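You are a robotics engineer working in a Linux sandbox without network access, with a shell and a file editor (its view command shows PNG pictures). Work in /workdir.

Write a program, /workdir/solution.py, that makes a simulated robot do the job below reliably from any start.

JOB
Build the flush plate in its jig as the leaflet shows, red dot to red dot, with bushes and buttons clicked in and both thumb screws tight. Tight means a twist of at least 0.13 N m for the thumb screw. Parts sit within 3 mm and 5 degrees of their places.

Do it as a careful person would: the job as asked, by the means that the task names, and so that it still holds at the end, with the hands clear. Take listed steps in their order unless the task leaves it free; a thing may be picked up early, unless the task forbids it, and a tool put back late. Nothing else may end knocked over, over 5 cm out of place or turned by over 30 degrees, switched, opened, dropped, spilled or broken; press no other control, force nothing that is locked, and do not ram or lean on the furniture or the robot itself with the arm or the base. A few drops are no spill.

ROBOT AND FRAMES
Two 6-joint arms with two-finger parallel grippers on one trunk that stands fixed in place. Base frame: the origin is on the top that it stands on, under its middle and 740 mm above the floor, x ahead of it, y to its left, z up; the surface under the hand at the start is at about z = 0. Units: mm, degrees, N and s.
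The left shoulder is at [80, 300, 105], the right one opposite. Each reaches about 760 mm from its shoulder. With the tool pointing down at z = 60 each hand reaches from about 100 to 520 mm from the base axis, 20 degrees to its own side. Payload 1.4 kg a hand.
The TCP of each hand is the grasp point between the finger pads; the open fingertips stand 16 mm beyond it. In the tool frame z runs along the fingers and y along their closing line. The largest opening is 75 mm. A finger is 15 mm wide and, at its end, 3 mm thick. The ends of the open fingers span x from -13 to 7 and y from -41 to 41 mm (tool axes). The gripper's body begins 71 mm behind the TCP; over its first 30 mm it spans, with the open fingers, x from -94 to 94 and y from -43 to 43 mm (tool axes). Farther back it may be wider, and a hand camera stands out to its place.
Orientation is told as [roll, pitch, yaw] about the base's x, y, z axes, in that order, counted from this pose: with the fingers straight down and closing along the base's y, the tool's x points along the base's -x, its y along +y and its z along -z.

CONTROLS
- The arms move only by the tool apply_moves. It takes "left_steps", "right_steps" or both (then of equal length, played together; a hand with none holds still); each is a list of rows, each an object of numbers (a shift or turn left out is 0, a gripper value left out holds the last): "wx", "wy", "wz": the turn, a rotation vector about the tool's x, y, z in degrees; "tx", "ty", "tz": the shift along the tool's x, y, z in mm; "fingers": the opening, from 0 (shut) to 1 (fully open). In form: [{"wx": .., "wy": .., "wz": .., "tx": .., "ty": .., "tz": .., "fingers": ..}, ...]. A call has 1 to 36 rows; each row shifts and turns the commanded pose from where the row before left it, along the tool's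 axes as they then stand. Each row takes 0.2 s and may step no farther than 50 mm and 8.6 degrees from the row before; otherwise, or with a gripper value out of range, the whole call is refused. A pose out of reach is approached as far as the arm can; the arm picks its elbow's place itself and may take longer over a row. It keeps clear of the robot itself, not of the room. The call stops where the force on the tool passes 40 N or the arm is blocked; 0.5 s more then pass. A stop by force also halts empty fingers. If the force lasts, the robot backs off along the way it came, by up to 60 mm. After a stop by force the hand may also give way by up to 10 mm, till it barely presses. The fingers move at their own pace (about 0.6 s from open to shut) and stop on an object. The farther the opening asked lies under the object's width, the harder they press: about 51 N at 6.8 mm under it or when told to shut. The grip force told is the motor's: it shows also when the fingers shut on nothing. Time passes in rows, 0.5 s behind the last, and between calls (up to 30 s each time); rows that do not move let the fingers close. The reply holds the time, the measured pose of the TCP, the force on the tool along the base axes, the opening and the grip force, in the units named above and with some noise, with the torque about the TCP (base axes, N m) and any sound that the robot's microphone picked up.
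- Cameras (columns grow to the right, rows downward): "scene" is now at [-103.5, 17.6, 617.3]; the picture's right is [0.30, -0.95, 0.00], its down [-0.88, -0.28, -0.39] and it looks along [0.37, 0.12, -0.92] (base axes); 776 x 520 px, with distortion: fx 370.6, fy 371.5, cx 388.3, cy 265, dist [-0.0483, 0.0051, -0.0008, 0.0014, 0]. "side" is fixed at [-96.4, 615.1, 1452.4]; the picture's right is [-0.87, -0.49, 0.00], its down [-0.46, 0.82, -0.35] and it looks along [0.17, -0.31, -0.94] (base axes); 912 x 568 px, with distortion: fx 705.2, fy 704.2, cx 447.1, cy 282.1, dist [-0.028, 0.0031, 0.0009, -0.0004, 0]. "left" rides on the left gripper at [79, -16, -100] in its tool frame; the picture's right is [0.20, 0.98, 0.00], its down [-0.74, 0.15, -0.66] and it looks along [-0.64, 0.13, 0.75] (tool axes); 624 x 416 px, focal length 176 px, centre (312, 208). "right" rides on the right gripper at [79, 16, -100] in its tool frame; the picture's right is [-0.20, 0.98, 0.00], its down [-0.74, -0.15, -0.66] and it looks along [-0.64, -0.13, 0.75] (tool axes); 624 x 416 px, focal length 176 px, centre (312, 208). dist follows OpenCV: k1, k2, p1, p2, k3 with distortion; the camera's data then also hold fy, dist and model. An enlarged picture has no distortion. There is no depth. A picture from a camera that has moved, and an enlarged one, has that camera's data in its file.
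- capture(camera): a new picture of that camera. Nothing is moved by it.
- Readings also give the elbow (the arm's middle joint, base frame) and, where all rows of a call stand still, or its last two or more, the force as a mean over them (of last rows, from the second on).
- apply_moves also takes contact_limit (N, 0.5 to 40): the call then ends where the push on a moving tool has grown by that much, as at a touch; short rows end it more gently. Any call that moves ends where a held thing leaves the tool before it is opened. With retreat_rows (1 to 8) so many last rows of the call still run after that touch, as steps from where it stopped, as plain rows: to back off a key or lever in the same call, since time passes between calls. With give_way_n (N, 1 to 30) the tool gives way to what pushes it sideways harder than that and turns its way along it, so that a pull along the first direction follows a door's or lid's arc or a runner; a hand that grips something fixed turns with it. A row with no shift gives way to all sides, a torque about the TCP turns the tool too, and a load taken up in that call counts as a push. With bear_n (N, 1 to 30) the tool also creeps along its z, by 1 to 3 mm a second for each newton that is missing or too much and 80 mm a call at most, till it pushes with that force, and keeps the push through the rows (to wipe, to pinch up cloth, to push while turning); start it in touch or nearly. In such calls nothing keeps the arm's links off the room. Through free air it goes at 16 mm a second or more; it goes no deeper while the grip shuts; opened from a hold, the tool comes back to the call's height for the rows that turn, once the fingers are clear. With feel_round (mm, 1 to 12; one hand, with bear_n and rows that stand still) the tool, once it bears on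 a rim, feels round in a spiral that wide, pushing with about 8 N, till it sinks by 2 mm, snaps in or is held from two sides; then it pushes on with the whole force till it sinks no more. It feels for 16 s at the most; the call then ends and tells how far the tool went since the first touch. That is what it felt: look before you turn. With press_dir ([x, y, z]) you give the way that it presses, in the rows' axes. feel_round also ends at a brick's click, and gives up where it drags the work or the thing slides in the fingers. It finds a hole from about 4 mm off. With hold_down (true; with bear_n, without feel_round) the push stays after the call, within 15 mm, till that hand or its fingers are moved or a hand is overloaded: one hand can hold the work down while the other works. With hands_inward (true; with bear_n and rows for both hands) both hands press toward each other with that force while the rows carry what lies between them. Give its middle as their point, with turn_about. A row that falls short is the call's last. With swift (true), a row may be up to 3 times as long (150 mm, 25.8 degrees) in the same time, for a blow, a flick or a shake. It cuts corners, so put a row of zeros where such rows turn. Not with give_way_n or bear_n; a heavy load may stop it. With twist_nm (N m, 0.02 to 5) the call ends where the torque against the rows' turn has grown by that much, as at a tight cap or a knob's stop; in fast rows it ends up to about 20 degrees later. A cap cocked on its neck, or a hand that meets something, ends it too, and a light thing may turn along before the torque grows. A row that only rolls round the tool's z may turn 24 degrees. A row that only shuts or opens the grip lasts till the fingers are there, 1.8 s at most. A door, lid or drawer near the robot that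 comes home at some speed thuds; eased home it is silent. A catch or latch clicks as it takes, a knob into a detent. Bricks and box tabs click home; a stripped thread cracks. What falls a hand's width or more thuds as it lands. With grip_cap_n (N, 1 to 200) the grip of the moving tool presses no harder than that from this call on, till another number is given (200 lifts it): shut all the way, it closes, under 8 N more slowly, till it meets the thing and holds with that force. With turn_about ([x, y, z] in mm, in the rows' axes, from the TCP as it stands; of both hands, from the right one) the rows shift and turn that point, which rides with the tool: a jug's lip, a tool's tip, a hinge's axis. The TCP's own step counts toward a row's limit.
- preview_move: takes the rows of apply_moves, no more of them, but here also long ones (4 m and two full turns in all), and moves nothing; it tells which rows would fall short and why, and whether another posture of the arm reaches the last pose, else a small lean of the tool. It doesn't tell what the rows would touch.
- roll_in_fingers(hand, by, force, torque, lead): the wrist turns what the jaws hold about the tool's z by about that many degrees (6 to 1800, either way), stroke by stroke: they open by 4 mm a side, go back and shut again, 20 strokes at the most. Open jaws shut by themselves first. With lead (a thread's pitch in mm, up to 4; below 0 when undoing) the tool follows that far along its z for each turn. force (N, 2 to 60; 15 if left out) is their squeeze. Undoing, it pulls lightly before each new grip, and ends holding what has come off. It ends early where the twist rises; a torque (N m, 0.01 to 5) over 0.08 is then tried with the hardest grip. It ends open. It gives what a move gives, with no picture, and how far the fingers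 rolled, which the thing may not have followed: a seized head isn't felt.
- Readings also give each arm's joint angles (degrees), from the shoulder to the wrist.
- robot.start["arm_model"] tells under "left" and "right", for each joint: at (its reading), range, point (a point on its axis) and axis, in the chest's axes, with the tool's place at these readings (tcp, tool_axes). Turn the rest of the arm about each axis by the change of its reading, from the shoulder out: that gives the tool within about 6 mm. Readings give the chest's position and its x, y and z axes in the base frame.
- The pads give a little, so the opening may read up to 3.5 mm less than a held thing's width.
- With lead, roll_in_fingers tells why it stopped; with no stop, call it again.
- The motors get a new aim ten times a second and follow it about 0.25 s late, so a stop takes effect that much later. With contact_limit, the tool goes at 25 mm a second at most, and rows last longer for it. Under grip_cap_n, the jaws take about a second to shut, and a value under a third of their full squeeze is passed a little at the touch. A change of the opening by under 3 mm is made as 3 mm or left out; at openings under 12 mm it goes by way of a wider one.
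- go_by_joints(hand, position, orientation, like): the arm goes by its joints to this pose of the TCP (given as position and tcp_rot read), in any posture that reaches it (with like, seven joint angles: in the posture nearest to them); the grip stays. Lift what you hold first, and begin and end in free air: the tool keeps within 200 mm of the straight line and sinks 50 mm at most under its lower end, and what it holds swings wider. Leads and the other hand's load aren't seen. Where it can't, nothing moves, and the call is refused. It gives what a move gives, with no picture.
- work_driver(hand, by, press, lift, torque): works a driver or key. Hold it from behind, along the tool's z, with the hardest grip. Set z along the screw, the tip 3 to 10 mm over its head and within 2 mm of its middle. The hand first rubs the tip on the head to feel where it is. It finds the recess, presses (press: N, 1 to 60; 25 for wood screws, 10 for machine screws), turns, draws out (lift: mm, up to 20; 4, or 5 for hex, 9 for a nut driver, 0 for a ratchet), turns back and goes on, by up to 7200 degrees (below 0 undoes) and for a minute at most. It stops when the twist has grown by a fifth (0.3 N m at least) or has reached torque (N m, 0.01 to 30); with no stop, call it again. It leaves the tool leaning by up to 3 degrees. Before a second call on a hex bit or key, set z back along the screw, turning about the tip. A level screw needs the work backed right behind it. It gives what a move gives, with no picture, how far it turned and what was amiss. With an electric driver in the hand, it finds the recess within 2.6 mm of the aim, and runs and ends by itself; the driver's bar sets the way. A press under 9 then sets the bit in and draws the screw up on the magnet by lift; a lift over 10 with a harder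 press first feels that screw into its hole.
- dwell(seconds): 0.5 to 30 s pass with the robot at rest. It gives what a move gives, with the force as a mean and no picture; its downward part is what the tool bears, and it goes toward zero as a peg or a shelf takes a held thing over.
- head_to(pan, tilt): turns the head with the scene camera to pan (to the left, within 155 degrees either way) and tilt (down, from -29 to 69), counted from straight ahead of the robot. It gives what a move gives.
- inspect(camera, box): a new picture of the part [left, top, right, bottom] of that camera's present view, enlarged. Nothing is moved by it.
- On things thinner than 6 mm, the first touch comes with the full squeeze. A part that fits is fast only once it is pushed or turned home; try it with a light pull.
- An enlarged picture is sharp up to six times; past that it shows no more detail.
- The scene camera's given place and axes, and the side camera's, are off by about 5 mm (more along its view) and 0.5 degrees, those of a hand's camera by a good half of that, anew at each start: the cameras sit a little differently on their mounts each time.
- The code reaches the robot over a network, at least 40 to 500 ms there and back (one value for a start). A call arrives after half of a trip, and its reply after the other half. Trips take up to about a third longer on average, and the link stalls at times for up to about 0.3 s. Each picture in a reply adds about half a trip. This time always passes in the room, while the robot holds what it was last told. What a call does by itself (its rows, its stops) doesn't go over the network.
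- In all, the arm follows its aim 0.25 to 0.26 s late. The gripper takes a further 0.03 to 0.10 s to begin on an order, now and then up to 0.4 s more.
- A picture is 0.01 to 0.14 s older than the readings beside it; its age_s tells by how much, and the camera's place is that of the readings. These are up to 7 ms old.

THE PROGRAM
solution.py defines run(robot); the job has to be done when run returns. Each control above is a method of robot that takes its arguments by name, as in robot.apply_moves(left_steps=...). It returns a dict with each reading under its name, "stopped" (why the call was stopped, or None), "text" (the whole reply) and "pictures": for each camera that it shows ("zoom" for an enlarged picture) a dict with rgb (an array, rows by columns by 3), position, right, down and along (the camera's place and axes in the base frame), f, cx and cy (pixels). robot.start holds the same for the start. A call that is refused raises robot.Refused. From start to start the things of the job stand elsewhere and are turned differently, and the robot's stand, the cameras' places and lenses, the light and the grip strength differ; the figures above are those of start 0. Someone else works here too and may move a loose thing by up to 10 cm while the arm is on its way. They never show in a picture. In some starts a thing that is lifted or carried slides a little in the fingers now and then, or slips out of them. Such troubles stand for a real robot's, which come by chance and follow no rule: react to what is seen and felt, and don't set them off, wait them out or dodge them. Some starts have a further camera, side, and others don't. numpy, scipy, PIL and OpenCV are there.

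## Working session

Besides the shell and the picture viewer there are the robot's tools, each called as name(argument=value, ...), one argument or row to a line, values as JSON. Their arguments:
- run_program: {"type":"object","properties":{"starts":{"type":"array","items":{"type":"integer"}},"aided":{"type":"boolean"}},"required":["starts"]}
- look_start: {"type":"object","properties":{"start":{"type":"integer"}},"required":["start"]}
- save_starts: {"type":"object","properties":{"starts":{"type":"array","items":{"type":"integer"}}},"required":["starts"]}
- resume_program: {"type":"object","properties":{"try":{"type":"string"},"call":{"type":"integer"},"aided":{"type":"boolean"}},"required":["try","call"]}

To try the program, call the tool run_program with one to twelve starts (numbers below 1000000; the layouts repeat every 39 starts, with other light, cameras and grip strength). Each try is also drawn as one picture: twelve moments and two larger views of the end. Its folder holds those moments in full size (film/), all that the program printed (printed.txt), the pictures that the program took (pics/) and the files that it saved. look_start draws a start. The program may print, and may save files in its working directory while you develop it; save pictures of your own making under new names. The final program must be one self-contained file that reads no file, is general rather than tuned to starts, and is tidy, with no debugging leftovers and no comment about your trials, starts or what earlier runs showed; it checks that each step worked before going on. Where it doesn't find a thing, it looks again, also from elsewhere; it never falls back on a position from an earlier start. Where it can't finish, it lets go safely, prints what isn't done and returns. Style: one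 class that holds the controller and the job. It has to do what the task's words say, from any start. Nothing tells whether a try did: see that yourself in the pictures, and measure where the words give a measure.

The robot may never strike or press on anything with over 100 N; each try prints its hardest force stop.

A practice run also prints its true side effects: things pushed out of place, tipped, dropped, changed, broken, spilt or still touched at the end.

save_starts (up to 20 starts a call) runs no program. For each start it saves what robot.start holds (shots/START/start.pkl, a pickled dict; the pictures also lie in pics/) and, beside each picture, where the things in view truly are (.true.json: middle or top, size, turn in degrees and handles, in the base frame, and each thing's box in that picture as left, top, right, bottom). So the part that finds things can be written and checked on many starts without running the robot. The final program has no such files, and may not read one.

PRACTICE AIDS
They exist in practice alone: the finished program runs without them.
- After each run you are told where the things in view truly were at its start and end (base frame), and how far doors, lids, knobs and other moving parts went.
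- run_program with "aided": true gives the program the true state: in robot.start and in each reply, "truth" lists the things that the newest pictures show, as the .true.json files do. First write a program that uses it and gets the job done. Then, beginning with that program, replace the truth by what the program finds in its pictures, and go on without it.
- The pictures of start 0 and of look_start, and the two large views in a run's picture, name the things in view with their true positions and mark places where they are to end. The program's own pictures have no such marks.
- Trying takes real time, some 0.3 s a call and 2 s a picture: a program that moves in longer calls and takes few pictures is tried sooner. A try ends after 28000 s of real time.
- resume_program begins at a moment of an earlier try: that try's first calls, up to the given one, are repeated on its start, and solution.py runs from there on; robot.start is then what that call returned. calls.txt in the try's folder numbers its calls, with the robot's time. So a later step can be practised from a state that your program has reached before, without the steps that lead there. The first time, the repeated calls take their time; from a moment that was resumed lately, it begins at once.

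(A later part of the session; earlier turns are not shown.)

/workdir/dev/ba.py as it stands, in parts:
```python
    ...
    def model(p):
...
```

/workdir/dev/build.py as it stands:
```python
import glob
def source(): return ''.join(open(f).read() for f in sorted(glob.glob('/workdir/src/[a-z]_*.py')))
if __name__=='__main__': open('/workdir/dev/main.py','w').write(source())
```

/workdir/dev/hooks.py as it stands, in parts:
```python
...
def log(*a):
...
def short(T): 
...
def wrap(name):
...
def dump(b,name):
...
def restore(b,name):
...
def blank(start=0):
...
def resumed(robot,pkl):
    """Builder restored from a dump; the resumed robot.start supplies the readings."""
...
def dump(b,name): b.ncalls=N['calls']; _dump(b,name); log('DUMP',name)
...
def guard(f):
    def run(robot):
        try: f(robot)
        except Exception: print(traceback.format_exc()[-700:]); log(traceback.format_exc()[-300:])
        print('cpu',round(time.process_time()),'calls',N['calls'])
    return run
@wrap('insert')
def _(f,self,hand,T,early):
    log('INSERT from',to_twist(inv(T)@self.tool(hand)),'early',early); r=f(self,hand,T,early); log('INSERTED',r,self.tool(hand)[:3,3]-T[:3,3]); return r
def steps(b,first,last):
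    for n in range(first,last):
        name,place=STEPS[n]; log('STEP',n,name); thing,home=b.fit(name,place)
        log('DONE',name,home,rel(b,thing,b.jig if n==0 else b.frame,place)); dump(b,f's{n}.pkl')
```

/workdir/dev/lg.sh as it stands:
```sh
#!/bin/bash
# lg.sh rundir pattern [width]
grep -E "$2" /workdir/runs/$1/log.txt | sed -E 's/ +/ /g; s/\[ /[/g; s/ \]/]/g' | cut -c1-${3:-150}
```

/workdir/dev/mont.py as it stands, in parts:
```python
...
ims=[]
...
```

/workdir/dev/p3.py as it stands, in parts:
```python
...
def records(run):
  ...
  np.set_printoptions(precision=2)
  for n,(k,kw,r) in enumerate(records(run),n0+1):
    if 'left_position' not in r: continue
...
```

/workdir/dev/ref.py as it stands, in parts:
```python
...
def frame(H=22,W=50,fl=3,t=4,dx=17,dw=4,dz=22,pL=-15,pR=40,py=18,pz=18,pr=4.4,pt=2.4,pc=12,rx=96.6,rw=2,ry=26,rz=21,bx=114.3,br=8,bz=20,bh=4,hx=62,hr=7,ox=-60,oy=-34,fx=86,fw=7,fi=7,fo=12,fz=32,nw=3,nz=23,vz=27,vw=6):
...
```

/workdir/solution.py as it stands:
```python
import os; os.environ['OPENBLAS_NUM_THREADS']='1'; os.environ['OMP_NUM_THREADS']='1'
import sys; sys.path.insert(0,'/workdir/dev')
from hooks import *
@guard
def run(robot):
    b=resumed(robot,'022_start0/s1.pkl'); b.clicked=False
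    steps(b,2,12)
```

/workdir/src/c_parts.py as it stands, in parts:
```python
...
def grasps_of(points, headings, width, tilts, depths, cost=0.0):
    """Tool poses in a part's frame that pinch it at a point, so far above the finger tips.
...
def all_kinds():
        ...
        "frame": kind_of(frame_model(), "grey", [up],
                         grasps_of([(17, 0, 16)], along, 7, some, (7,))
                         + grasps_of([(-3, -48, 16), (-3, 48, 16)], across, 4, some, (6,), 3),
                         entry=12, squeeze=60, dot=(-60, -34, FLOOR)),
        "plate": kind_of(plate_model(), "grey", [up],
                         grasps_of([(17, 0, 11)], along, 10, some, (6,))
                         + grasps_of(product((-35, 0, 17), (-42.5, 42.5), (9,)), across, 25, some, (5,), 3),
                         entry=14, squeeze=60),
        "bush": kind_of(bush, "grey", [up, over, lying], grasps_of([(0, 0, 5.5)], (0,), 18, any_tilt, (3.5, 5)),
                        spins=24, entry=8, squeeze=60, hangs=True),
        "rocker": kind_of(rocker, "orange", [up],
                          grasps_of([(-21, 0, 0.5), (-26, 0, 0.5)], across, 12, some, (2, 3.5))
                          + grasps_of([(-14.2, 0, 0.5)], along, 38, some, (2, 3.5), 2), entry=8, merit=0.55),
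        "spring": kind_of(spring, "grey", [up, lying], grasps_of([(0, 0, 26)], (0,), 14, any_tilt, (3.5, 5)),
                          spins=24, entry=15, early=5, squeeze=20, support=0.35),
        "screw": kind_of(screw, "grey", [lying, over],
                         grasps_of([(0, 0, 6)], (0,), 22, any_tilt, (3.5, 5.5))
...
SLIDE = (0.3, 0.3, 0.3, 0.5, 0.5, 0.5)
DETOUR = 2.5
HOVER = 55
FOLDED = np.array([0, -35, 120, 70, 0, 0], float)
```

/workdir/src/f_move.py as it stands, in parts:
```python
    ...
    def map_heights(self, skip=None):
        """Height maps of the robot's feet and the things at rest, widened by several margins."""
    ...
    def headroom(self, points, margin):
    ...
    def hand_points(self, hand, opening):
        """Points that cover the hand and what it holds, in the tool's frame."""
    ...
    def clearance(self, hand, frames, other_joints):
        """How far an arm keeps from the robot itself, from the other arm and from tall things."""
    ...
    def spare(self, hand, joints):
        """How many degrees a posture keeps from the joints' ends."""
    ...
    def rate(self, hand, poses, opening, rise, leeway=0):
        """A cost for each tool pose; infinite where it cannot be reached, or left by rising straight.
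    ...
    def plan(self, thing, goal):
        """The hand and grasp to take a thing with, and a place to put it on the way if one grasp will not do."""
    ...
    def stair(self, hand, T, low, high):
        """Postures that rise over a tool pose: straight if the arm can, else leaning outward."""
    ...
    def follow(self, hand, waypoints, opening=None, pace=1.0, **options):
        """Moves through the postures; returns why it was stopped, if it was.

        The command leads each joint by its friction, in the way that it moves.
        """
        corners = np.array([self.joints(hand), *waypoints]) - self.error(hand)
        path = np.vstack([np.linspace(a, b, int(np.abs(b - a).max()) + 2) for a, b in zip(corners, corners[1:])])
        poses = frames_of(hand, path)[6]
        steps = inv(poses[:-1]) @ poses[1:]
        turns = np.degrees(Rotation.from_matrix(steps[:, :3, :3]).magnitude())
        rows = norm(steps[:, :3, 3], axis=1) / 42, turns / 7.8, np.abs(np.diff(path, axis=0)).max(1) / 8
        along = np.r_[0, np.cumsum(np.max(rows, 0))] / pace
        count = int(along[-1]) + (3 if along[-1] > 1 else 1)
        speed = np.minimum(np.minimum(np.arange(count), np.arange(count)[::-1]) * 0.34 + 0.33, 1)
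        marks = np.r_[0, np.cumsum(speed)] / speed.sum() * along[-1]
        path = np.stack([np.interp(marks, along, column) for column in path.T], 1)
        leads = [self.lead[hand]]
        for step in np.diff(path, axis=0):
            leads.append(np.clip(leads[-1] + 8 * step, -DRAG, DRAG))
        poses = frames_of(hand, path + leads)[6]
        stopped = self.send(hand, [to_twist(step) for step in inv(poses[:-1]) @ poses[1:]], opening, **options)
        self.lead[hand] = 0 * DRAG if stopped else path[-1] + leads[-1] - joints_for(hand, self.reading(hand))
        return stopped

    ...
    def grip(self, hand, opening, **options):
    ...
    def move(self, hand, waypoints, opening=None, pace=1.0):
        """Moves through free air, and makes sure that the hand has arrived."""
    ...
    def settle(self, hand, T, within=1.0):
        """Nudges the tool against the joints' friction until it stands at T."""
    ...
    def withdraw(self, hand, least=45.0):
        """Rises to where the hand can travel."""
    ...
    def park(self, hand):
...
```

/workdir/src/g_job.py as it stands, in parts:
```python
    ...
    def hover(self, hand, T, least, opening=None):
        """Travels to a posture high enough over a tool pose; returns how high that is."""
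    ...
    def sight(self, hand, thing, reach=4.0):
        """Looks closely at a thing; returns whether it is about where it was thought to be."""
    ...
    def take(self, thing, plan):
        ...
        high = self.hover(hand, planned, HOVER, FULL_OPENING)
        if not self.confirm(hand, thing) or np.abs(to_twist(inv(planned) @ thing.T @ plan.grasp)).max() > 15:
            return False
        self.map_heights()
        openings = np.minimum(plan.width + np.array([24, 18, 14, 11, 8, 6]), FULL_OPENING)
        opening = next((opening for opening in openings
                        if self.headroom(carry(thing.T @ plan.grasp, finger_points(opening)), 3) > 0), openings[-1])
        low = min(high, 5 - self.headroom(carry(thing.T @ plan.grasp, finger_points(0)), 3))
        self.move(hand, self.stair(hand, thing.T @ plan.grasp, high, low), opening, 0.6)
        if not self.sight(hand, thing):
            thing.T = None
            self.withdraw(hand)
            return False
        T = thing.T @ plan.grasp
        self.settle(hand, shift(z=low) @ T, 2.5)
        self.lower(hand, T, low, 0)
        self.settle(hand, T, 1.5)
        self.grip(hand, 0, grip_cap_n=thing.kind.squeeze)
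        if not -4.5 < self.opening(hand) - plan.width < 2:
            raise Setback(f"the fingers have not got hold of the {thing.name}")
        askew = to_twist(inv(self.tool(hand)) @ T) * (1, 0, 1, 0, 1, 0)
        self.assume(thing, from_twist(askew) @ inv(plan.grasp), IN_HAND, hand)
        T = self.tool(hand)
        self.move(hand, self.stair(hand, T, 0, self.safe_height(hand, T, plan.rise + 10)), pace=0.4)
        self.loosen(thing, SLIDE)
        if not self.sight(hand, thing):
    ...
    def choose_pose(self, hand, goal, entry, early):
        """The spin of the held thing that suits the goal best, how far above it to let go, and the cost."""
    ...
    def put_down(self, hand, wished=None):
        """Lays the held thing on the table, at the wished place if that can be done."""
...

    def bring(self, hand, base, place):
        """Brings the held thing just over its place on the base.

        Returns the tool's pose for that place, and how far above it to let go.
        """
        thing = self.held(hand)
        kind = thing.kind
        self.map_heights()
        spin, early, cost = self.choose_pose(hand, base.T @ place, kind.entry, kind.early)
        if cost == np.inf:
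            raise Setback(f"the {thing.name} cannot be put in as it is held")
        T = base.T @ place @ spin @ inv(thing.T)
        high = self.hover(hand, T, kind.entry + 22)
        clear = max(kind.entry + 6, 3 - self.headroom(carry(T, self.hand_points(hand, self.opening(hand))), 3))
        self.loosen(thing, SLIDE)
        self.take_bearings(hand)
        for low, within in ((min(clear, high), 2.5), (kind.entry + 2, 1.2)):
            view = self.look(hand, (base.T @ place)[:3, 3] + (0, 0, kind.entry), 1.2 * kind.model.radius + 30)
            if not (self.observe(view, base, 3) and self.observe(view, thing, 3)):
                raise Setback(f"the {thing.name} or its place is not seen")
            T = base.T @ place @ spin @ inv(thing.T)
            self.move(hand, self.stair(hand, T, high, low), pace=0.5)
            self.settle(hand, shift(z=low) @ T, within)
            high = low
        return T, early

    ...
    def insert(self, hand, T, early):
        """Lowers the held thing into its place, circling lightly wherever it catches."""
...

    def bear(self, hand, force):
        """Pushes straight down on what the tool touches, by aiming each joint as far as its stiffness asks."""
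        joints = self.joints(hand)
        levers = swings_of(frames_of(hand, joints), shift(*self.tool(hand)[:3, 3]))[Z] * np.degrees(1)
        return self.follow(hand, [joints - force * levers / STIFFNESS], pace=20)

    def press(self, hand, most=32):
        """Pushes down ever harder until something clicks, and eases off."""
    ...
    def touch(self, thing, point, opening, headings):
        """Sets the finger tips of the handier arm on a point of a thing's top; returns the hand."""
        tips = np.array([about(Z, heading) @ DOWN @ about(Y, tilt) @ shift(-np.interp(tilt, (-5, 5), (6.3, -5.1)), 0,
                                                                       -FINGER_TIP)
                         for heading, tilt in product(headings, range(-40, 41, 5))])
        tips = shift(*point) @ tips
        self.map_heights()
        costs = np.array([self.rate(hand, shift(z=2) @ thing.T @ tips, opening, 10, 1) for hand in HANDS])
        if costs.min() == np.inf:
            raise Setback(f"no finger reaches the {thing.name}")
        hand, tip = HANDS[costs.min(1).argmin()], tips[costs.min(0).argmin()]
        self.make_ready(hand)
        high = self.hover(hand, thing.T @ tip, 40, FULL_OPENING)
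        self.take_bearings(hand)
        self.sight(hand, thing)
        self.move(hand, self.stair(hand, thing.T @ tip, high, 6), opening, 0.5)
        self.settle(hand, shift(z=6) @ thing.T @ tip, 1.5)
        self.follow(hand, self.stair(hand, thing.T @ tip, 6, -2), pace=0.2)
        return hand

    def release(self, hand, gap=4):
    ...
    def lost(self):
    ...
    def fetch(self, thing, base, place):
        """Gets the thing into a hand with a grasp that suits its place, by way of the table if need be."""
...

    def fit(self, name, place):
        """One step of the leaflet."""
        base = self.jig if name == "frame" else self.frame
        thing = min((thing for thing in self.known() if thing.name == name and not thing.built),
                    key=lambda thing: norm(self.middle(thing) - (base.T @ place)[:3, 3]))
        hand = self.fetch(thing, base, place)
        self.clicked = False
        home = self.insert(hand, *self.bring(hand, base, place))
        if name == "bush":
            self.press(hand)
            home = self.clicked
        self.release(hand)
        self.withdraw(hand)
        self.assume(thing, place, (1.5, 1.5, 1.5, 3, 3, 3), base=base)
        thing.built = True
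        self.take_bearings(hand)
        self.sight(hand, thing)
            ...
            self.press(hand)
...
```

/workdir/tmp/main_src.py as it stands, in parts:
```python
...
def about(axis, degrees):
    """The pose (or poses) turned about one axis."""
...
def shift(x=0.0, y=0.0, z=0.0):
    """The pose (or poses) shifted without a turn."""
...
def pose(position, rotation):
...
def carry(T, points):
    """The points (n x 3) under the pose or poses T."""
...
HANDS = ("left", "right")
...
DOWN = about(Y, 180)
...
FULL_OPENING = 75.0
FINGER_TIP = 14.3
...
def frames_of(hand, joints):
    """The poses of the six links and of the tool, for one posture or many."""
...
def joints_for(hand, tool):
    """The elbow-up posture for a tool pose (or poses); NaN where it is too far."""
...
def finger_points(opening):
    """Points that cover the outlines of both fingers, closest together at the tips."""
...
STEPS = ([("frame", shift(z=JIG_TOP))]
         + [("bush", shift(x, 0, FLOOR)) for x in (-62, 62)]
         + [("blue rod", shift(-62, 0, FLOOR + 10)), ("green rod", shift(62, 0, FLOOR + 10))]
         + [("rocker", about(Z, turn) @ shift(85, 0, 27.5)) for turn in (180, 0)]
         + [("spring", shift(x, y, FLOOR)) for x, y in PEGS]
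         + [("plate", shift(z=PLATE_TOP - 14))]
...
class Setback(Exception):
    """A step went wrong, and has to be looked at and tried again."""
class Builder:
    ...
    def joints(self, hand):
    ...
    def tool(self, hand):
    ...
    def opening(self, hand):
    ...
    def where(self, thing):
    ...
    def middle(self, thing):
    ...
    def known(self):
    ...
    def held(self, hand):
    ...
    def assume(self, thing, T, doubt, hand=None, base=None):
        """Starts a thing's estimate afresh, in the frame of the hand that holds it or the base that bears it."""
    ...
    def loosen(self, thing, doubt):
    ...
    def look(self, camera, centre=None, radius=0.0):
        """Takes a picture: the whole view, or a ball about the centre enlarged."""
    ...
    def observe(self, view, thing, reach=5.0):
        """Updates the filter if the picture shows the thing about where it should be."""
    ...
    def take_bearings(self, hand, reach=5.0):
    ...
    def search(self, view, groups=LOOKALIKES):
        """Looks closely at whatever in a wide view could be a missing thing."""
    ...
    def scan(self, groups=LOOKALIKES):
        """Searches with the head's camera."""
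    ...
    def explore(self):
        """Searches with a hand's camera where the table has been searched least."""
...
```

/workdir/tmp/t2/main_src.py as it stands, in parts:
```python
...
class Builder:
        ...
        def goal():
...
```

```bash
cd /workdir; python3 - <<'E'
p='dev/hooks.py'; s=open(p).read()
s=s.replace("log(traceback.format_exc()[-300:])","log(traceback.format_exc()[-300:]); dump(CUR[0],'crash.pkl')")
s=s.replace("print(traceback.format_exc()[-700:])","print(traceback.format_exc()[-330:])")
s+='''@wrap('follow')
def _(f,self,hand,waypoints,*a,**k):
    q0=self.joints(hand); l0=self.lead[hand].copy(); r=f(self,hand,waypoints,*a,**k)
    pickle.dump(('follow',dict(hand=hand,q0=q0,l0=l0,goal=waypoints[-1],q1=self.joints(hand),l1=self.lead[hand].copy(),n=N['calls'],prev=waypoints[-2] if len(waypoints)>1 else q0),{}),REC); return r
'''
open(p,'w').write(s)
E
cd tmp; python3 ../dev/p3.py 025_start0 right 116 118 131; cat > t.py <<'E'
import sys; sys.path.insert(0,'/workdir/dev')
from p3 import *
b=blank(0); restore(b,'/workdir/runs/022_start0/s1.pkl'); h='right'
t=[t for t in b.things if t.name=='bush' and not t.built][0]; goal=b.frame.T@STEPS[2][1]; p=b.plan(t,goal)
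t.T,t.hand=inv(p.grasp),h; b.map_heights(); poses=goal@t.kind.spins@p.grasp
c=b.rate(h,poses,26,12); c2=b.rate(h,poses,22.6,12,1)
for P,a,d in zip(poses,c,c2):
    q=joints_for(h,P)
    if b.spare(h,q)>-3: print(q,a,d,b.clearance(h,frames_of(h,q),b.rest['left']).round(),b.headroom(carry(P,finger_points(23)),1).round(1))
E
python3 t.py
```

```text
118 17 [ 16.3   4.6 108.6  55.4  14.2  54.1] lead [-0.04  0.04 -0.46  0.12  0.89  0.39] [1.3 2.7 2.1] [-1.9, -1.6, 0.0] []
121 5 [ 15.7   5.6 117.3  44.7  15.1  55.2] lead [-0.13  0.24 -0.1   0.19  0.58  0.01] [-0.8  0.9 -0.8] [0.2, 0.1, 1.2] []
123 1 [ 15.7   5.2 117.9  44.9  14.4  54.5] lead [-0.32 -0.28 -0.43  0.54  0.44 -0.43] [ 0.3 -0.2  3.2] [2.9, 1.3, 0.2] []
124 4 [ 15.5   6.3 119.8  41.7  14.7  54.2] lead [-0.28  0.3  -0.29  0.25  0.78 -0.29] [-0.1  0.9 -0.2] [-0.6, 0.1, 1.2] []
125 1 [ 15.4   6.8 119.5  42.1  14.6  54.3] lead [-0.16 -0.15 -0.49  0.37  0.24  0.18] [1.7 0.2 2.9] [-2.2, 0.3, -0.7] []
126 1 [ 15.6   6.2 119.4  41.7  14.6  54.6] lead [-0.13 -0.2  -0.44  0.29  0.28 -0.07] [1.4 0.6 2.9] [5.6, 0.2, -0.3] []
127 1 [ 15.3   6.3 119.9  41.8  14.6  54.2] lead [-0.11  0.39 -0.39  0.69  0.48 -0.23] [-1.5  0.6 -0.4] [-0.2, 1.2, 1.4] []
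128 1 [ 15.5   6.7 119.6  42.1  14.6  54.3] lead [-0.01  0.03 -0.62  0.6   0.49  0.21] [0.8 1.6 2.5] [-4.6, -0.3, -0.7] []
129 1 [ 15.5   6.7 119.6  42.1  14.6  54.6] lead [-0.05  0.04 -0.61  0.59  0.5  -0.04] [0.6 1.5 2.4] [-1.0, -1.0, -0.2] []
130 4 [ 15.4   5.8 117.1  45.9  14.7  54.6] lead [ 0.02 -0.56 -0.59  0.52  0.4  -0.04] [1.3 1.7 5.4] [0.2, 0.3, -0.1] []
[ 60.5  49.8  51.8  74.6 -14.5 -75.2] inf inf 105.0 -21.3
[ 60.5  48.2  54.9  69.5 -13.1 -59.9] inf inf 118.0 -21.3
[ 60.5  46.8  57.4  65.2 -10.7 -44.7] 2.689061510571442 2.6883203766716526 138.0 1.5
[ 60.4  45.9  59.2  62.   -7.6 -29.8] inf 2.612899398065998 149.0 1.5
[ 60.4  45.3  60.3  60.   -4.  -15.2] inf inf 154.0 -16.9
[60.4 45.1 60.7 59.3 -0.2 -0.6] inf inf 167.0 -8.8
[60.4 45.3 60.3 59.9  3.7 13.9] 2.566503994350136 1.0663054599072745 156.0 1.5
[60.4 45.8 59.3 61.8  7.3 28.5] 1.0969840773973516 1.0969820922768698 148.0 1.5
[60.4 46.7 57.6 64.9 10.4 43.4] 2.669995179141588 1.1698005029811296 143.0 1.5
[60.4 48.  55.1 69.1 12.8 58.5] inf inf 143.0 -8.8
[60.4 49.6 52.1 74.1 14.4 73.9] inf inf 148.0 -16.9
[60.4 51.5 48.6 79.7 15.  89.4] 4.385563933084677 2.8849019761607804 151.0 1.5
[ 60.4  53.6  44.9  85.3  14.5 104.9] inf inf 141.0 1.5
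[  60.5   53.8   44.5   85.8  -14.4 -106.2] inf inf 112.0 1.5
[ 60.5  51.7  48.3  80.2 -15.  -90.7] inf inf 102.0 -14.8
```

```bash
cd /workdir; python3 - <<'E'
p='src/f_move.py'; s=open(p).read()
s=s.replace("leads[-1] + 8 * step","leads[-1] + 3 * step")
open(p,'w').write(s)
p='src/c_parts.py'; s=open(p).read()
s=s.replace("grasps_of([(0, 0, 5.5)], (0,), 18, any_tilt, (3.5, 5))","grasps_of([(0, 0, 7.5)], (0,), 18, any_tilt, (3, 4))")
open(p,'w').write(s)
p='src/g_job.py'; s=open(p).read()
s=s.replace("        self.settle(hand, T, 1.5)\n","        self.settle(hand, T, 2.2)\n").replace("(kind.entry + 2, 1.2)","(kind.entry + 2, 1.5)")
s=s.replace("""        tips = np.array([about(Z, heading) @ DOWN @ about(Y, tilt) @ shift(-np.interp(tilt, (-5, 5), (6.3, -5.1)), 0,
                                                                       -FINGER_TIP)
                         for heading, tilt in product(headings, range(-40, 41, 5))])
        tips = shift(*point) @ tips
""","""        tips = np.array([shift(*point) @ about(Z, heading) @ DOWN @ about(Y, tilt)
                         @ shift(np.interp(tilt, (-5, 5), (-6.3, 5.1)), 0, -FINGER_TIP)
                         for heading, tilt in product(headings, range(-40, 41, 5))])
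""")
open(p,'w').write(s)
p='dev/p3.py'; s=open(p).read()
s=s.replace("for n,(k,kw,r) in enumerate(records(run),n0+1)","for n,(k,kw,r) in enumerate([x for x in records(run) if x[0]!='follow'],n0+1)")
open(p,'w').write(s)
E
cd tmp; python3 -c "
import sys; sys.path.insert(0,'/workdir/dev')
from hooks import *
for t in (-30,0,30):
    T=DOWN@about(Y,t)@shift(np.interp(t,(-5,5),(-6.3,5.1)),0,-FINGER_TIP); p=carry(T,finger_points(8)); print(t,p[p[:,2].argmin()])
"
```

```text
-30 [0.  4.1 0. ]
0 [5.7 4.1 0. ]
30 [0.  4.1 0. ]
```

resume_program(
  try="022_start0",
  call=116,
)

```text
start 0: the program ran to its end; ended at 305 s after 101 calls; force stops 0; side effects: fp board is still touched; picture: runs/026_start0/film.png
truly, at the start (base frame, mm): back frame middle [219.0, 504.0, 16.0], turned 118.0 degrees; face plate middle [494.0, 569.0, 7.0], turned 56.0 degrees; blue push rod middle [393.0, -145.0, 5.0], turned 85.0 degrees; rocker middle [54.0, -149.0, 5.0], turned -70.0 degrees; green push rod middle [213.0, -129.0, 21.0], turned 71.0 degrees; rocker middle [574.0, -177.0, 5.0], turned 170.0 degrees; spring middle [289.0, -40.0, 45.0], turned -90.0 degrees; spring middle [289.0, -80.0, 45.0], turned -90.0 degrees; spring middle [289.0, -120.0, 45.0], turned -90.0 degrees; spring middle [289.0, -160.0, 45.0], turned -90.0 degrees; guide bush middle [422.0, 271.0, 9.0], turned -48.0 degrees; thumb screw middle [169.0, -257.0, 11.0], turned 120.0 degrees; large button middle [467.0, 41.0, 8.0], turned -93.0 degrees; guide bush middle [356.0, -215.0, 9.0], turned 65.0 degrees; thumb screw middle [211.0, -327.0, 11.0], turned 93.0 degrees; small button middle [450.0, -74.0, 8.0], turned 94.0 degrees
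truly, at the end (base frame, mm): back frame middle [294.0, 179.0, 34.0], turned -90.0 degrees; face plate middle [494.0, 569.0, 7.0], turned 56.0 degrees; blue push rod middle [294.0, 241.0, 24.0], turned 135.0 degrees; rocker middle [54.0, -149.0, 5.0], turned -70.0 degrees; green push rod middle [196.0, -128.0, 6.0], turned 88.0 degrees; rocker middle [574.0, -177.0, 5.0], turned 170.0 degrees; spring middle [289.0, -40.0, 45.0], turned -90.0 degrees; spring middle [289.0, -80.0, 45.0], turned -90.0 degrees; spring middle [289.0, -120.0, 45.0], turned -90.0 degrees; spring middle [289.0, -160.0, 45.0], turned -90.0 degrees; guide bush middle [294.0, 241.0, 23.0], turned -36.0 degrees; thumb screw middle [169.0, -257.0, 11.0], turned 120.0 degrees; large button middle [467.0, 41.0, 8.0], turned -93.0 degrees; guide bush middle [294.0, 117.0, 23.0], turned 78.0 degrees; thumb screw middle [211.0, -327.0, 11.0], turned 93.0 degrees; small button middle [450.0, -74.0, 8.0], turned 94.0 degrees
e "/workdir/runs/026_start0/main_src.py", line 1491, in fetch
    if not self.take(thing, plan):
           ~~~~~~~~~^^^^^^^^^^^^^
  File "/workdir/runs/026_start0/main_src.py", line 1350, in take
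    raise Setback(f"the fingers have not got hold of the {thing.name}")
main.Setback: the fingers have not got hold of the green rod

cpu 8 calls 217
```

```bash
cd /workdir; dev/lg.sh 026_start0 . 170 | awk '/STEP 2/,/STEP 3/' | awk '/INSERT from/,/DONE/' | grep -v "jig\|rack"; dev/lg.sh 026_start0 . 170 | awk '/STEP 4/,/Setback/' | grep -v "jig\|frame"|cut -c1-160; cd runs/026_start0/o; python3 /workdir/dev/mont.py a 3 .6 $(ls | tail -3)
```

```text
[134 183.2] INSERT from [-2.9 -0.6 -9.3 -0.2 -0.2 0.1] early 0.0
[135 183.2] apply r 4 -> [287.2 131.5 54.9] F [0.9 1.4 2.5] w 16.6 51.4 
[136 184.7] apply r 17 -> [286.8 132.3 54.9] F [3.4 2.3 2.8] w 16.6 51.7 
[137 188.8] apply r 24 -> [287.5 131.7 54.7] F [0.3 -1.7 2.2] w 16.6 50.7 
[138 194.3] apply r 31 -> [287.7 132. 54.7] F [-0.7 -3. 1.6] w 16.6 50.8 
[138 201.2] INSERTED False [0.2 2.1 7.]
[139 201.2] apply r 1 -> [287.3 131.7 53.4] F [1.6 2.6 9.7] w 16.6 51.2 
[140 202.0] apply r 1 -> [287. 130.9 51.8] F [-1.4 -2.2 13.5] w 16.6 50.7 
[141 202.9] apply r 1 -> [286.2 129.7 50.3] F [-1.3 -4.4 17.8] w 16.6 50.6 
[142 203.9] apply r 1 -> [282.9 128.4 47.1] F [0.8 -0.6 25.4] w 16.6 51.2 
[143 204.8] apply r 1 -> [282. 122.3 34.7] F [1.4 2.3 28.8] w 16.5 50.8 
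[144 205.6] apply r 2 -> [284.4 126.3 44.9] F [2.9 2.5 12.4] w 16.5 50.6 
[145 206.7] apply r 2 -> [286.4 126.2 48.6] F [1.4 2.8 1.1] w 16.5 50.9 
[146 207.8] apply r 1 -> [285.5 126. 50.1] F [2.6 3.3 -0.8] w 16.5 50.6 
[147 208.7] apply r 1 f=26 -> [284.6 124. 49.9] F [-0.8 -0.8 -2.] w 26.6 0.7 
[148 209.8] apply r 5 -> [283.1 118.9 95.1] F [-1.1 -4.8 -2.9] w 26.6 0.1 
[149 211.5] see r frame OK sup 0.78 seen 0.70 chi 3.8 d [0.5 -0.3 -0.3 0. -0. 0.] [296.6 177. 18.] tilt 0.0 yaw -90.4
[150 211.5] see r bush OK sup 0.92 seen 0.56 chi 1.2 d [0.1 -0.1 1.6 -0.3 -0.3 1.7] [296.1 114.8 23.2] tilt 0.4 yaw -88.7
[151 211.5] apply r 20 -> [203.9 -406.5 170.2] F [0.1 0.3 -0.3] w 26.6 0.0 
[152 216.9] apply l 14 f=75 -> [291.4 112.9 91.4] F [-3.9 2.6 -1.4] w 74.7 0.0 
[153 220.4] see l frame OK sup 0.76 seen 0.80 chi 3.6 d [0.5 -0.2 -0.2 0. -0. 0.1] [296.6 177. 17.9] tilt 0.0 yaw -90.4
[154 220.4] see l bush OK sup 0.90 seen 1.00 chi 0.6 d [-0.2 0. -0.2 0.2 0.2 -0.1] [296.1 114.9 23.1] tilt 0.2 yaw -88.8
[155 220.4] apply l 5 f=8 -> [289.5 109. 56.5] F [-1.5 0.7 0.3] w 7.6 0.1 
[156 222.8] apply l 1 -> [287.7 110.8 56.] F [-3.5 1.2 -1.1] w 7.6 0.2 
[157 223.7] apply l 4 -> [288.4 110. 51.1] F [-0.2 -0.2 4.] w 7.6 0.2 
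[158 225.2] apply l 1 -> [288. 110.7 50.1] F [-1.1 0.2 8.7] w 7.6 0.1 
[159 226.1] apply l 1 -> [288.2 111.6 49.5] F [1.5 -1.1 16.3] w 7.6 0.0 
[160 227.0] apply l 1 -> [287.1 111. 48.] F [-2.1 1.3 19.1] w 7.6 0.1 {'heard': 'snap'}
[161 227.9] apply l 1 -> [287.4 110.1 49.] F [2.8 0.8 12.] w 7.6 0.1 
[162 228.9] apply l 1 -> [287.7 109.7 50.2] F [0.1 0.3 1.7] w 7.6 0.0 
[163 229.7] apply l 5 -> [286.8 110.3 95.1] F [-1. 0.5 -1.9] w 7.6 0.0 
[163 231.4] DONE bush True [0. -0. 1.2] tilt 0.2 yaw 1.6
[209 293.1] STEP 4 green rod
[209 293.1] PLAN green rod [212.8 -131.4 29.8] tilt 3.7 yaw -4.3 left cost 4.1 rise 31 w 14 q [-78. 36.4 76. 57.8 32.3 70.7] tilt 34 0.5s
[210 293.1] apply l 12 f=75 -> [202.6 -123.6 100.3] F [-0.1 4. -1.4] w 75.0 0.1 
[211 297.3] see l rack OK sup 0.94 seen 0.92 chi 4.4 d [0.6 -0. 1.1 -0.3 -0.2 0.1] [264.7 -143.2 1.1] tilt 0.2 yaw -90.3
[212 297.3] see l green rod OK sup 0.85 seen 1.01 chi 5.4 d [0.1 0.1 -0.6 -0.4 0.3 0.5] [213. -131.3 29.7] tilt 3.5 yaw -4.0
[213 297.3] apply l 5 f=38 -> [204.8 -130.6 64.3] F [-1.6 7.5 -2.8] w 39.0 0.1 
[214 299.7] see l green rod OK sup 0.78 seen 1.00 chi 3.2 d [1. -1.1 1.9 -0.6 0.2 1.1] [213. -131.3 29.7] tilt 3.4 yaw -3.2
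[215 299.7] apply l 1 -> [206.7 -128.6 66.1] F [-1.7 4.7 -1.8] w 39.0 0.1 
[216 300.9] apply l 4 {'contact_limit': 12} -> [207. -130.4 49.7] F [-0.4 -0.6 2.4] w 39.0 0.1 
[217 302.6] apply l 1 {'grip_cap_n': 30} f=0 -> [206.9 -129.5 48.7] F [-0.6 5.7 -0.6] w 0.0 29.7 
[217 304.7] in_src.py", line 1491, in fetch
 if not self.take(thing, plan):
 ~~~~~~~~~^^^^^^^^^^^^^
 File "/workdir/runs/026_start0/main_src.py", line 1350, in take
 raise Setback(f"the fingers have not got hold of the {thing.name}")
```

View /workdir/v/a.png

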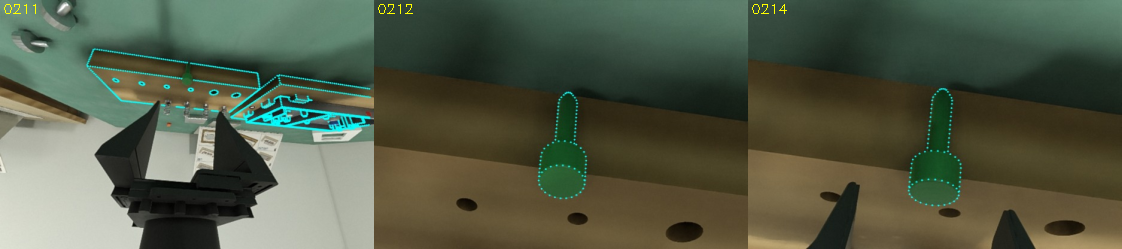

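```bash
cd /workdir; dev/lg.sh 026_start0 . 170 | awk '/STEP 2/,/INSERT from/' | tail -15| grep -v "jig\|rack"; cd runs/026_start0/o; ls | head -10 | tr '\n' ' '; python3 /workdir/dev/mont.py a 2 .95 $(ls | sed -n '6,7p'); python3 /workdir/dev/p3.py 026_start0 right 116 132 147
```

```text
[125 171.6] apply r 4 {'contact_limit': 12} -> [356.7 -212.3 29.2] F [-1.8 0.2 0.3] w 42.0 0.0 
[126 173.3] apply r 1 {'grip_cap_n': 60} f=0 -> [356.4 -211.3 28.2] F [-0.8 -0.9 1.1] w 16.6 51.3 
[127 174.7] apply r 4 -> [357.2 -212. 44.7] F [-0.6 0.3 -1.2] w 16.6 50.6 
[128 176.2] see r bush held OK sup 0.63 seen 0.66 chi 2.8 d [0.2 0.4 0.3 -1.7 1.6 -0.1] [358.3 -218.3 24.8] tilt 0.9 yaw -1.6
[129 176.2] apply r 11 -> [290.3 121.1 99.4] F [-4.1 -7.1 -2.6] w 16.6 50.6 
[130 179.4] see r frame OK sup 0.78 seen 0.70 chi 0.9 d [0. -0.3 -0.2 0. -0. -0.] [296.7 177.3 18.] tilt 0.0 yaw -90.4
[131 179.4] see r frame OK sup 0.74 seen 0.92 chi 2.1 d [-0.1 -0.1 -1.1 0. 0. 0.] [296.7 177.2 18.] tilt 0.0 yaw -90.4
[131 179.4] see r bush held OK sup 0.58 seen 0.62 chi 2.7 d [0.1 -0.1 0. -0.2 -0.9 -0.] [299. 106.5 75.4] tilt 1.7 yaw 14.5
[132 179.4] apply r 5 -> [288.5 129. 60.7] F [-1.3 -0.8 -0.1] w 16.6 51.0 
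[133 181.9] see r frame OK sup 0.73 seen 0.81 chi 1.3 d [-1.2 0.5 0.2 0.1 0.3 -0.1] [296.7 177.1 18.] tilt 0.1 yaw -90.4
[133 181.9] see r bush held OK sup 0.59 seen 0.66 chi 1.4 d [-0.1 -0.1 0.1 -0.2 0.1 0.1] [297.2 113.8 35.5] tilt 0.8 yaw 14.5
[134 181.9] apply r 1 -> [288.1 130. 57.2] F [4.4 8.8 1.6] w 16.6 50.4 
[134 183.2] INSERT from [-2.9 -0.6 -9.3 -0.2 -0.2 0.1] early 0.0
0119.jpg 0120.jpg 0122.jpg 0128.jpg 0130.jpg 0131.jpg 0133.jpg 0149.jpg 0150.jpg 0153.jpg 132 5 [60.9 40.9 63.5 56.7  9.8 26.6] lead [-0.09 -0.79 -0.04 -0.17  0.78 -0.12] [-0.7  2.   6.9] [-1.3, -0.8, -0.1] []
134 1 [60.7 40.3 65.5 54.6 10.6 26.7] lead [-0.04 -0.71 -0.24  0.07  0.47 -0.22] [-0.4  1.6  7.1] [4.4, 8.8, 1.6] []
135 4 [61.  40.  66.7 53.2 10.5 26.7] lead [-0.1   0.32  0.06 -0.13 -0.02 -0.34] [ 0.6 -0.4 -2.8] [0.9, 1.4, 2.5] []
136 17 [61.  39.8 66.9 52.9 10.5 26.5] lead [-0.22  0.44 -0.22  0.09  0.13  0.08] [ 1.5 -0.5 -2.5] [3.4, 2.3, 2.8] []
137 24 [60.9 39.3 68.  51.9 10.5 26.7] lead [-0.09  1.06 -1.29  1.21  0.21 -0.16] [-0.1 -0.4 -2.9] [0.3, -1.7, 2.2] []
138 31 [60.9 39.4 67.8 52.  10.5 26.7] lead [-0.09  0.97 -1.08  1.09  0.29 -0.38] [-0.7 -0.5 -3.1] [-0.7, -3.0, 1.6] []
139 1 [60.9 39.6 67.8 52.1 10.5 26.7] lead [-0.07  2.23  1.66  1.75 -0.08 -0.27] [ -8.  -15.8 -27.3] [1.6, 2.6, 9.7] []
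140 1 [60.9 39.4 68.4 51.7 10.6 26.5] lead [-0.01  4.54  2.17  3.39 -0.2  -0.16] [-14.5 -27.3 -47.8] [-1.4, -2.2, 13.5] []
141 1 [60.9 39.3 68.8 51.6 10.7 26.6] lead [ 0.02  6.37  3.63  4.08 -0.41 -0.37] [-21.4 -40.  -67.4] [-1.3, -4.4, 17.8] []
142 1 [61.1 39.2 69.6 51.4 10.7 26.5] lead [-0.21  8.36  4.36  5.2  -0.53 -0.24] [-26.  -53.3 -83.4] [0.8, -0.6, 25.4] []
143 1 [61.  40.  70.9 51.1 10.4 26.5] lead [-0.02  9.37  5.09  5.87 -0.39 -0.16] [-33.6 -62.9 -89.8] [1.4, 2.3, 28.8] []
144 2 [61.  38.4 71.6 49.7 10.3 26.5] lead [-0.11  3.79  2.43  3.    0.02 -0.13] [-14.  -26.7 -42.7] [2.9, 2.5, 12.4] []
145 2 [60.8 37.4 72.6 48.6 10.2 26.5] lead [ 0.01 -0.61  0.46  1.39  0.27 -0.2 ] [-4.5 -6.   1.4] [1.4, 2.8, 1.1] []
146 1 [60.9 36.3 74.1 47.2 10.1 26.4] lead [-0.16 -0.58 -0.58  1.64  0.37 -0.12] [-1.6 -3.3  6.2] [2.6, 3.3, -0.8] []
147 1 [60.9 36.5 73.8 48.1 10.  26.5] lead [-0.15 -0.7  -0.27  0.8   0.41 -0.17] [-0.7 -1.3  6.4] [-0.8, -0.8, -2.0] []
```

View /workdir/v/a.png

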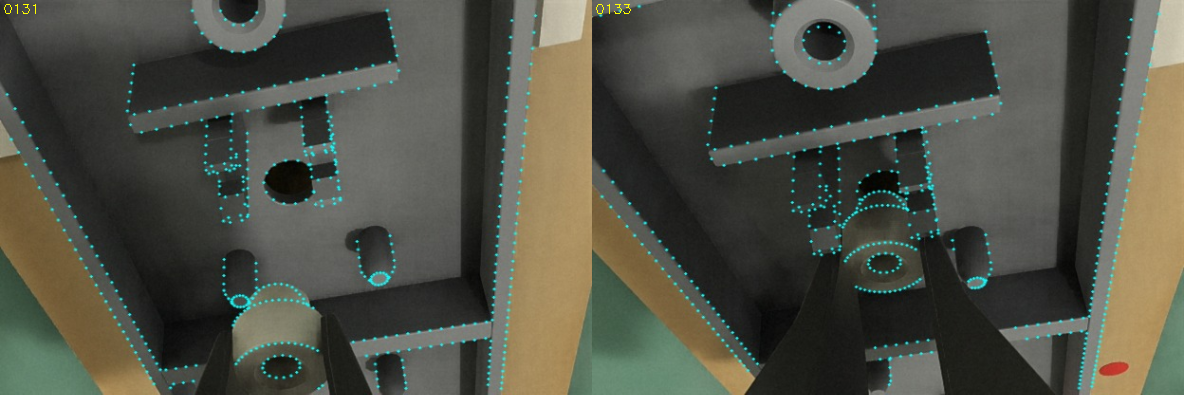

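```bash
cd /workdir/tmp; cat > fs.py <<'E'
import sys; sys.path.insert(0,'/workdir/dev')
from p3 import *
np.set_printoptions(precision=2)
D=[]
for run in sys.argv[1:]:
    R=records(run)
    for (k0,kw0,r0),(k,d,_) in zip(R,R[1:]):
        if k=='follow' and k0=='apply_moves' and np.abs(d['l1']).max()<1.2 and np.abs(d['l0']).max()<1.2 and not r0['stopped']:
            h=d['hand']; e=frames_of(h,d['q1'])[6][:3,3]-frames_of(h,d['goal'])[6][:3,3]
            d['e']=e; d['len']=norm(frames_of(h,d['q0'])[6][:3,3]-frames_of(h,d['goal'])[6][:3,3]); D.append(d)
print(len(D))
for lo,hi in((0,5),(5,15),(15,80),(80,999)):
    S=[d for d in D if lo<=d['len']<hi]; print(lo,hi,len(S),'xy rms',np.sqrt(np.mean([norm(d['e'][:2])**2 for d in S])).round(2),'z mean/sd',np.mean([d['e'][2] for d in S]).round(2),np.std([d['e'][2] for d in S]).round(2))
for j in range(6):
    out=f'J{j+1}'
    for lo,hi in((0,.1),(.1,.3),(.3,1),(1,5),(5,15)):
        S=[(d['q1']-d['goal'])[j]*np.sign((d['goal']-d['q0'])[j]) for d in D if lo<=abs((d['goal']-d['q0'])[j])<hi and d['len']<80]
        out+=f' | {len(S):3d} {np.mean(S):5.2f}±{np.std(S):.2f}' if S else ' | -'
    print(out)
E
python3 fs.py 026_start0
```

```text
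47
0 5 9 xy rms 0.97 z mean/sd -0.55 0.78
5 15 10 xy rms 1.2 z mean/sd 1.18 2.62
15 80 16 xy rms 1.37 z mean/sd -0.45 0.81
80 999 12 xy rms 1.67 z mean/sd 0.2 1.31
J1 |  15 -0.02±0.09 |  12  0.00±0.10 |   7  0.03±0.11 |   1 -0.07±0.00 | -
J2 |   3 -0.02±0.04 |   3 -0.19±0.24 |  15 -0.04±0.33 |  13 -0.02±0.22 |   1 -0.15±0.00
J3 |   4  0.07±0.13 |   3 -0.00±0.09 |   3 -0.01±0.24 |  15  0.10±0.24 |  10 -0.23±0.15
J4 |   4 -0.04±0.06 |   1  0.29±0.00 |   4  0.07±0.22 |  16  0.15±0.29 |  10 -0.02±0.28
J5 |  12 -0.03±0.11 |   8 -0.00±0.09 |  11  0.10±0.18 |   4  0.07±0.29 | -
J6 |  14 -0.00±0.14 |   8  0.18±0.19 |   8  0.17±0.10 |   5  0.08±0.22 | -
```

```bash
cd /workdir; python3 - <<'E'
p='src/g_job.py'; s=open(p).read()
a=s.index("    def bring(self"); b=s.index("    def bear(self")
s=s[:a]+'''    def aim(self, hand, base, place):
        """Looks at the held thing and its place together; returns the tool's pose that puts it there."""
        thing = self.held(hand)
        view = self.look(hand, (base.T @ place)[:3, 3] + (0, 0, thing.kind.entry), 1.2 * thing.kind.model.radius + 30)
        if not (self.observe(view, base, 3) and self.observe(view, thing, 3)):
            raise Setback(f"the {thing.name} or its place is not seen")
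        return base.T @ place @ inv(thing.T)

    def insert(self, hand, base, place):
        """Puts the held thing into its place on the base, trying round about it if it catches."""
        thing = self.held(hand)
        entry = thing.kind.entry
        self.map_heights()
        spin, early, cost = self.choose_pose(hand, base.T @ place, entry, thing.kind.early)
        if cost == np.inf:
            raise Setback(f"the {thing.name} cannot be put in as it is held")
        place = place @ spin
        high = self.hover(hand, base.T @ place @ inv(thing.T), entry + 22)
        self.loosen(thing, SLIDE)
        self.take_bearings(hand)
        T = self.aim(hand, base, place)
        clear = 3 - self.headroom(carry(T, self.hand_points(hand, self.opening(hand))), 3)
        self.approach(hand, T, np.clip(clear, entry + 6, high), 2.5)
        for offset in PECKS:
            T = shift(*offset) @ self.aim(hand, base, place)
            self.approach(hand, T, entry + 2, 1.5)
            if self.sink(hand, T, early):
                return
            self.approach(hand, T, entry + 5, 4)
            self.loosen(thing, SLIDE)
        raise Setback(f"the {thing.name} does not go into its place")

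    def height_over(self, hand, T):
        return self.tool(hand)[Z, 3] - T[Z, 3]

    def approach(self, hand, T, height, within, opening=None):
        """Goes straight up or down to a height over a tool pose."""
        self.move(hand, self.stair(hand, T, self.height_over(hand, T), height), opening, 0.5)
        self.settle(hand, shift(z=height) @ T, within)

    def sink(self, hand, T, early):
        """Lowers the held thing, circling lightly where it catches; returns whether it got down."""
        caught = 0
        while (high := self.height_over(hand, T)) > early + 1.2 and caught < 2:
            low = max(high - 7, early - 2)
            if caught:
                circle = about(Z, np.arange(0, 720, 45))[:, :2, 0] * np.r_[2, 4:7:12j, 4, 2, 0][:, None]
                self.follow(hand, [self.stair(hand, shift(*xy) @ T, low, low)[0] for xy in circle], pace=0.12)
            else:
                self.follow(hand, self.stair(hand, T, high, low), pace=0.2)
            caught = caught + 1 if self.height_over(hand, T) > (high + low) / 2 else 0
        return self.height_over(hand, T) < early + 2

'''+s[b:]
s=s.replace("""        self.move(hand, self.stair(hand, thing.T @ tip, high, 6), opening, 0.5)
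        self.settle(hand, shift(z=6) @ thing.T @ tip, 1.5)
""","""        self.approach(hand, thing.T @ tip, 6, 1.5, opening)
""").replace("        high = self.hover(hand, thing.T @ tip, 40, FULL_OPENING)","        self.hover(hand, thing.T @ tip, 40, FULL_OPENING)")
a=s.index("    def fit(self")
s=s[:a]+'''    def find(self, name):
        """The loose things of that name; they are searched for if none is known."""
        for turn in range(12):
            found = [thing for thing in self.known() if thing.name == name and not thing.built]
            if found:
                return found
            if turn % 4:
                self.explore()
            else:
                for hand in HANDS:
                    self.park(hand)
                self.scan()
        raise Setback(f"no {name} is found")

    def check(self, hand, thing, base, place):
        """Looks at a thing that has been let go, and takes it as built if it sits in its place."""
        self.take_bearings(hand)
        for doubt in (1.5, 5):
            self.assume(thing, place, np.repeat([doubt, 2 * doubt], 3), base=base)
            if self.sight(hand, thing):
                off = inv(base.T @ place) @ thing.T
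                if norm(off[:3, 3]) > 3 or off[Z, Z] < np.cos(np.radians(6)):
                    raise Setback(f"the {thing.name} does not sit in its place")
                thing.built = True
                return
        thing.T = None
        raise Setback(f"the {thing.name} is not in its place")

    def fit(self, name, place):
        """One step of the leaflet."""
        base = self.jig if name == "frame" else self.frame
        thing = min(self.find(name), key=lambda thing: norm(self.middle(thing) - (base.T @ place)[:3, 3]))
        hand = self.fetch(thing, base, place)
        self.clicked = False
        self.insert(hand, base, place)
        if name == "bush":
            self.press(hand)
        self.release(hand)
        self.withdraw(hand)
        self.check(hand, thing, base, place)
        if name == "bush" and not self.clicked:
            hand = self.touch(thing, (0, 0, 10), 8, range(0, 360, 15))
            self.press(hand)
            self.withdraw(hand)
        return thing, self.clicked

    def recover(self):
        """Frees the hands after a setback, and looks round them for what has been lost."""
        for hand in HANDS:
            thing = self.held(hand)
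            if thing and self.opening(hand) < 1.5:
                thing.T = thing.hand = thing = None
            if not thing and self.reply[hand + "_grip_force"] > 3:
                self.grip(hand, self.opening(hand) + 12)
            if np.abs(self.joints(hand) - self.rest[hand]).max() > 8:
                self.bear(hand, 0)
                self.withdraw(hand, 20)
                if thing:
                    self.loosen(thing, 6 * np.array(SLIDE))
                    self.sight(hand, thing)
                    self.put_down(hand)
                self.grip(hand, FULL_OPENING)
                self.search(self.take_bearings(hand))

    def step(self, name, place):
        for _ in range(4):
            try:
                return self.fit(name, place)
            except Setback as trouble:
                self.trouble = trouble
                self.recover()
        raise Setback(self.trouble)
'''
s=s.replace("""        self.move(hand, self.stair(hand, thing.T @ plan.grasp, high, low), opening, 0.6)
""","""        self.move(hand, self.stair(hand, thing.T @ plan.grasp, high, low), opening, 0.6)
""")
open(p,'w').write(s)
p='src/c_parts.py'; s=open(p).read()
s=s.replace("HOVER = 55\n","HOVER = 55\nPECKS = ((0, 0), (0, 0), (1.5, 1.5), (-1.5, -1.5), (1.5, -1.5), (-1.5, 1.5), (3, 0), (-3, 0), (0, 3), (0, -3))\n")
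open(p,'w').write(s)
p='dev/hooks.py'; s=open(p).read()
a=s.index("@wrap('insert')"); b=s.index("def steps(")
s=s[:a]+'''@wrap('sink')
def _(f,self,hand,T,early):
    a=self.tool(hand)[:3,3]-T[:3,3]; r=f(self,hand,T,early); log('SINK',self.held(hand).name,r,'from',a,'to',self.tool(hand)[:3,3]-T[:3,3],'early',early); return r
@wrap('aim')
def _(f,self,hand,base,place):
    r=f(self,hand,base,place); t=self.held(hand)
    if 'truth' in N and base is self.frame:
        L=N['truth'] if isinstance(N['truth'],list) else N['truth']['things']
        for u in L:
            if u['name']=='back frame': N['F']=np.array(u['centre'])
        u=min(L,key=lambda u:norm(u['centre']-self.middle(t))+100*(t.name.split()[-1] not in u['name']))
        log('TRUTH',t.name,'est-true',self.middle(t)-self.middle(base)-(u['centre']-N['F']),'true tilt',u['tilt'],'est',short(self.where(t))[-20:])
    return r
@wrap('recover')
def _(f,self): log('SETBACK',self.trouble); return f(self)
'''+s[b:]
s=s.replace("thing,home=b.fit(name,place)","thing,home=b.step(name,place)")
open(p,'w').write(s)
E
grep DUMP runs/024_start0/log.txt
cat dev/head.txt > solution.py; cat >> solution.py <<'E'
@guard
def run(robot):
    b=resumed(robot,'024_start0/s4.pkl')
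    steps(b,5,13)
E
```

```text
[ 147  195.0] DUMP s2.pkl
[ 189  253.2] DUMP s3.pkl
[ 216  289.9] DUMP s4.pkl
```

resume_program(
  try="024_start0",
  call=216,
  aided=true,
)

```text
start 0: the program ran to its end; ended at 329 s after 23 calls; force stops 0; side effects: none; picture: runs/027_start0/film.png
truly, at the start (base frame, mm): back frame middle [219.0, 504.0, 16.0], turned 118.0 degrees; face plate middle [494.0, 569.0, 7.0], turned 56.0 degrees; blue push rod middle [393.0, -145.0, 5.0], turned 85.0 degrees; rocker middle [54.0, -149.0, 5.0], turned -70.0 degrees; green push rod middle [213.0, -129.0, 21.0], turned 71.0 degrees; rocker middle [574.0, -177.0, 5.0], turned 170.0 degrees; spring middle [289.0, -40.0, 45.0], turned -90.0 degrees; spring middle [289.0, -80.0, 45.0], turned -90.0 degrees; spring middle [289.0, -120.0, 45.0], turned -90.0 degrees; spring middle [289.0, -160.0, 45.0], turned -90.0 degrees; guide bush middle [422.0, 271.0, 9.0], turned -48.0 degrees; thumb screw middle [169.0, -257.0, 11.0], turned 120.0 degrees; large button middle [467.0, 41.0, 8.0], turned -93.0 degrees; guide bush middle [356.0, -215.0, 9.0], turned 65.0 degrees; thumb screw middle [211.0, -327.0, 11.0], turned 93.0 degrees; small button middle [450.0, -74.0, 8.0], turned 94.0 degrees
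truly, at the end (base frame, mm): back frame middle [294.0, 180.0, 34.0], turned -90.0 degrees; face plate middle [494.0, 569.0, 7.0], turned 56.0 degrees; blue push rod middle [295.0, 242.0, 24.0], turned 133.0 degrees; rocker middle [-32.0, -156.0, 5.0], turned -64.0 degrees; green push rod middle [294.0, 118.0, 25.0], turned 129.0 degrees; rocker middle [574.0, -177.0, 5.0], turned 170.0 degrees; spring middle [289.0, -40.0, 45.0], turned -90.0 degrees; spring middle [289.0, -80.0, 45.0], turned -90.0 degrees; spring middle [289.0, -120.0, 45.0], turned -90.0 degrees; spring middle [289.0, -160.0, 45.0], turned -90.0 degrees; guide bush middle [294.0, 242.0, 23.0], turned -36.0 degrees; thumb screw middle [169.0, -257.0, 11.0], turned 120.0 degrees; large button middle [467.0, 41.0, 8.0], turned -93.0 degrees; guide bush middle [294.0, 118.0, 24.0], turned 64.0 degrees; thumb screw middle [211.0, -327.0, 11.0], turned 93.0 degrees; small button middle [450.0, -74.0, 8.0], turned 94.0 degrees
ooks.py", line 117, in steps
    name,place=STEPS[n]; log('STEP',n,name); thing,home=b.step(name,place)
                                                        ~~~~~~^^^^^^^^^^^^
  File "/workdir/runs/027_start0/main_src.py", line 1581, in step
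    raise Setback(self.trouble)
main.Setback: no grasp takes the rocker to its place

cpu 4 calls 239
```

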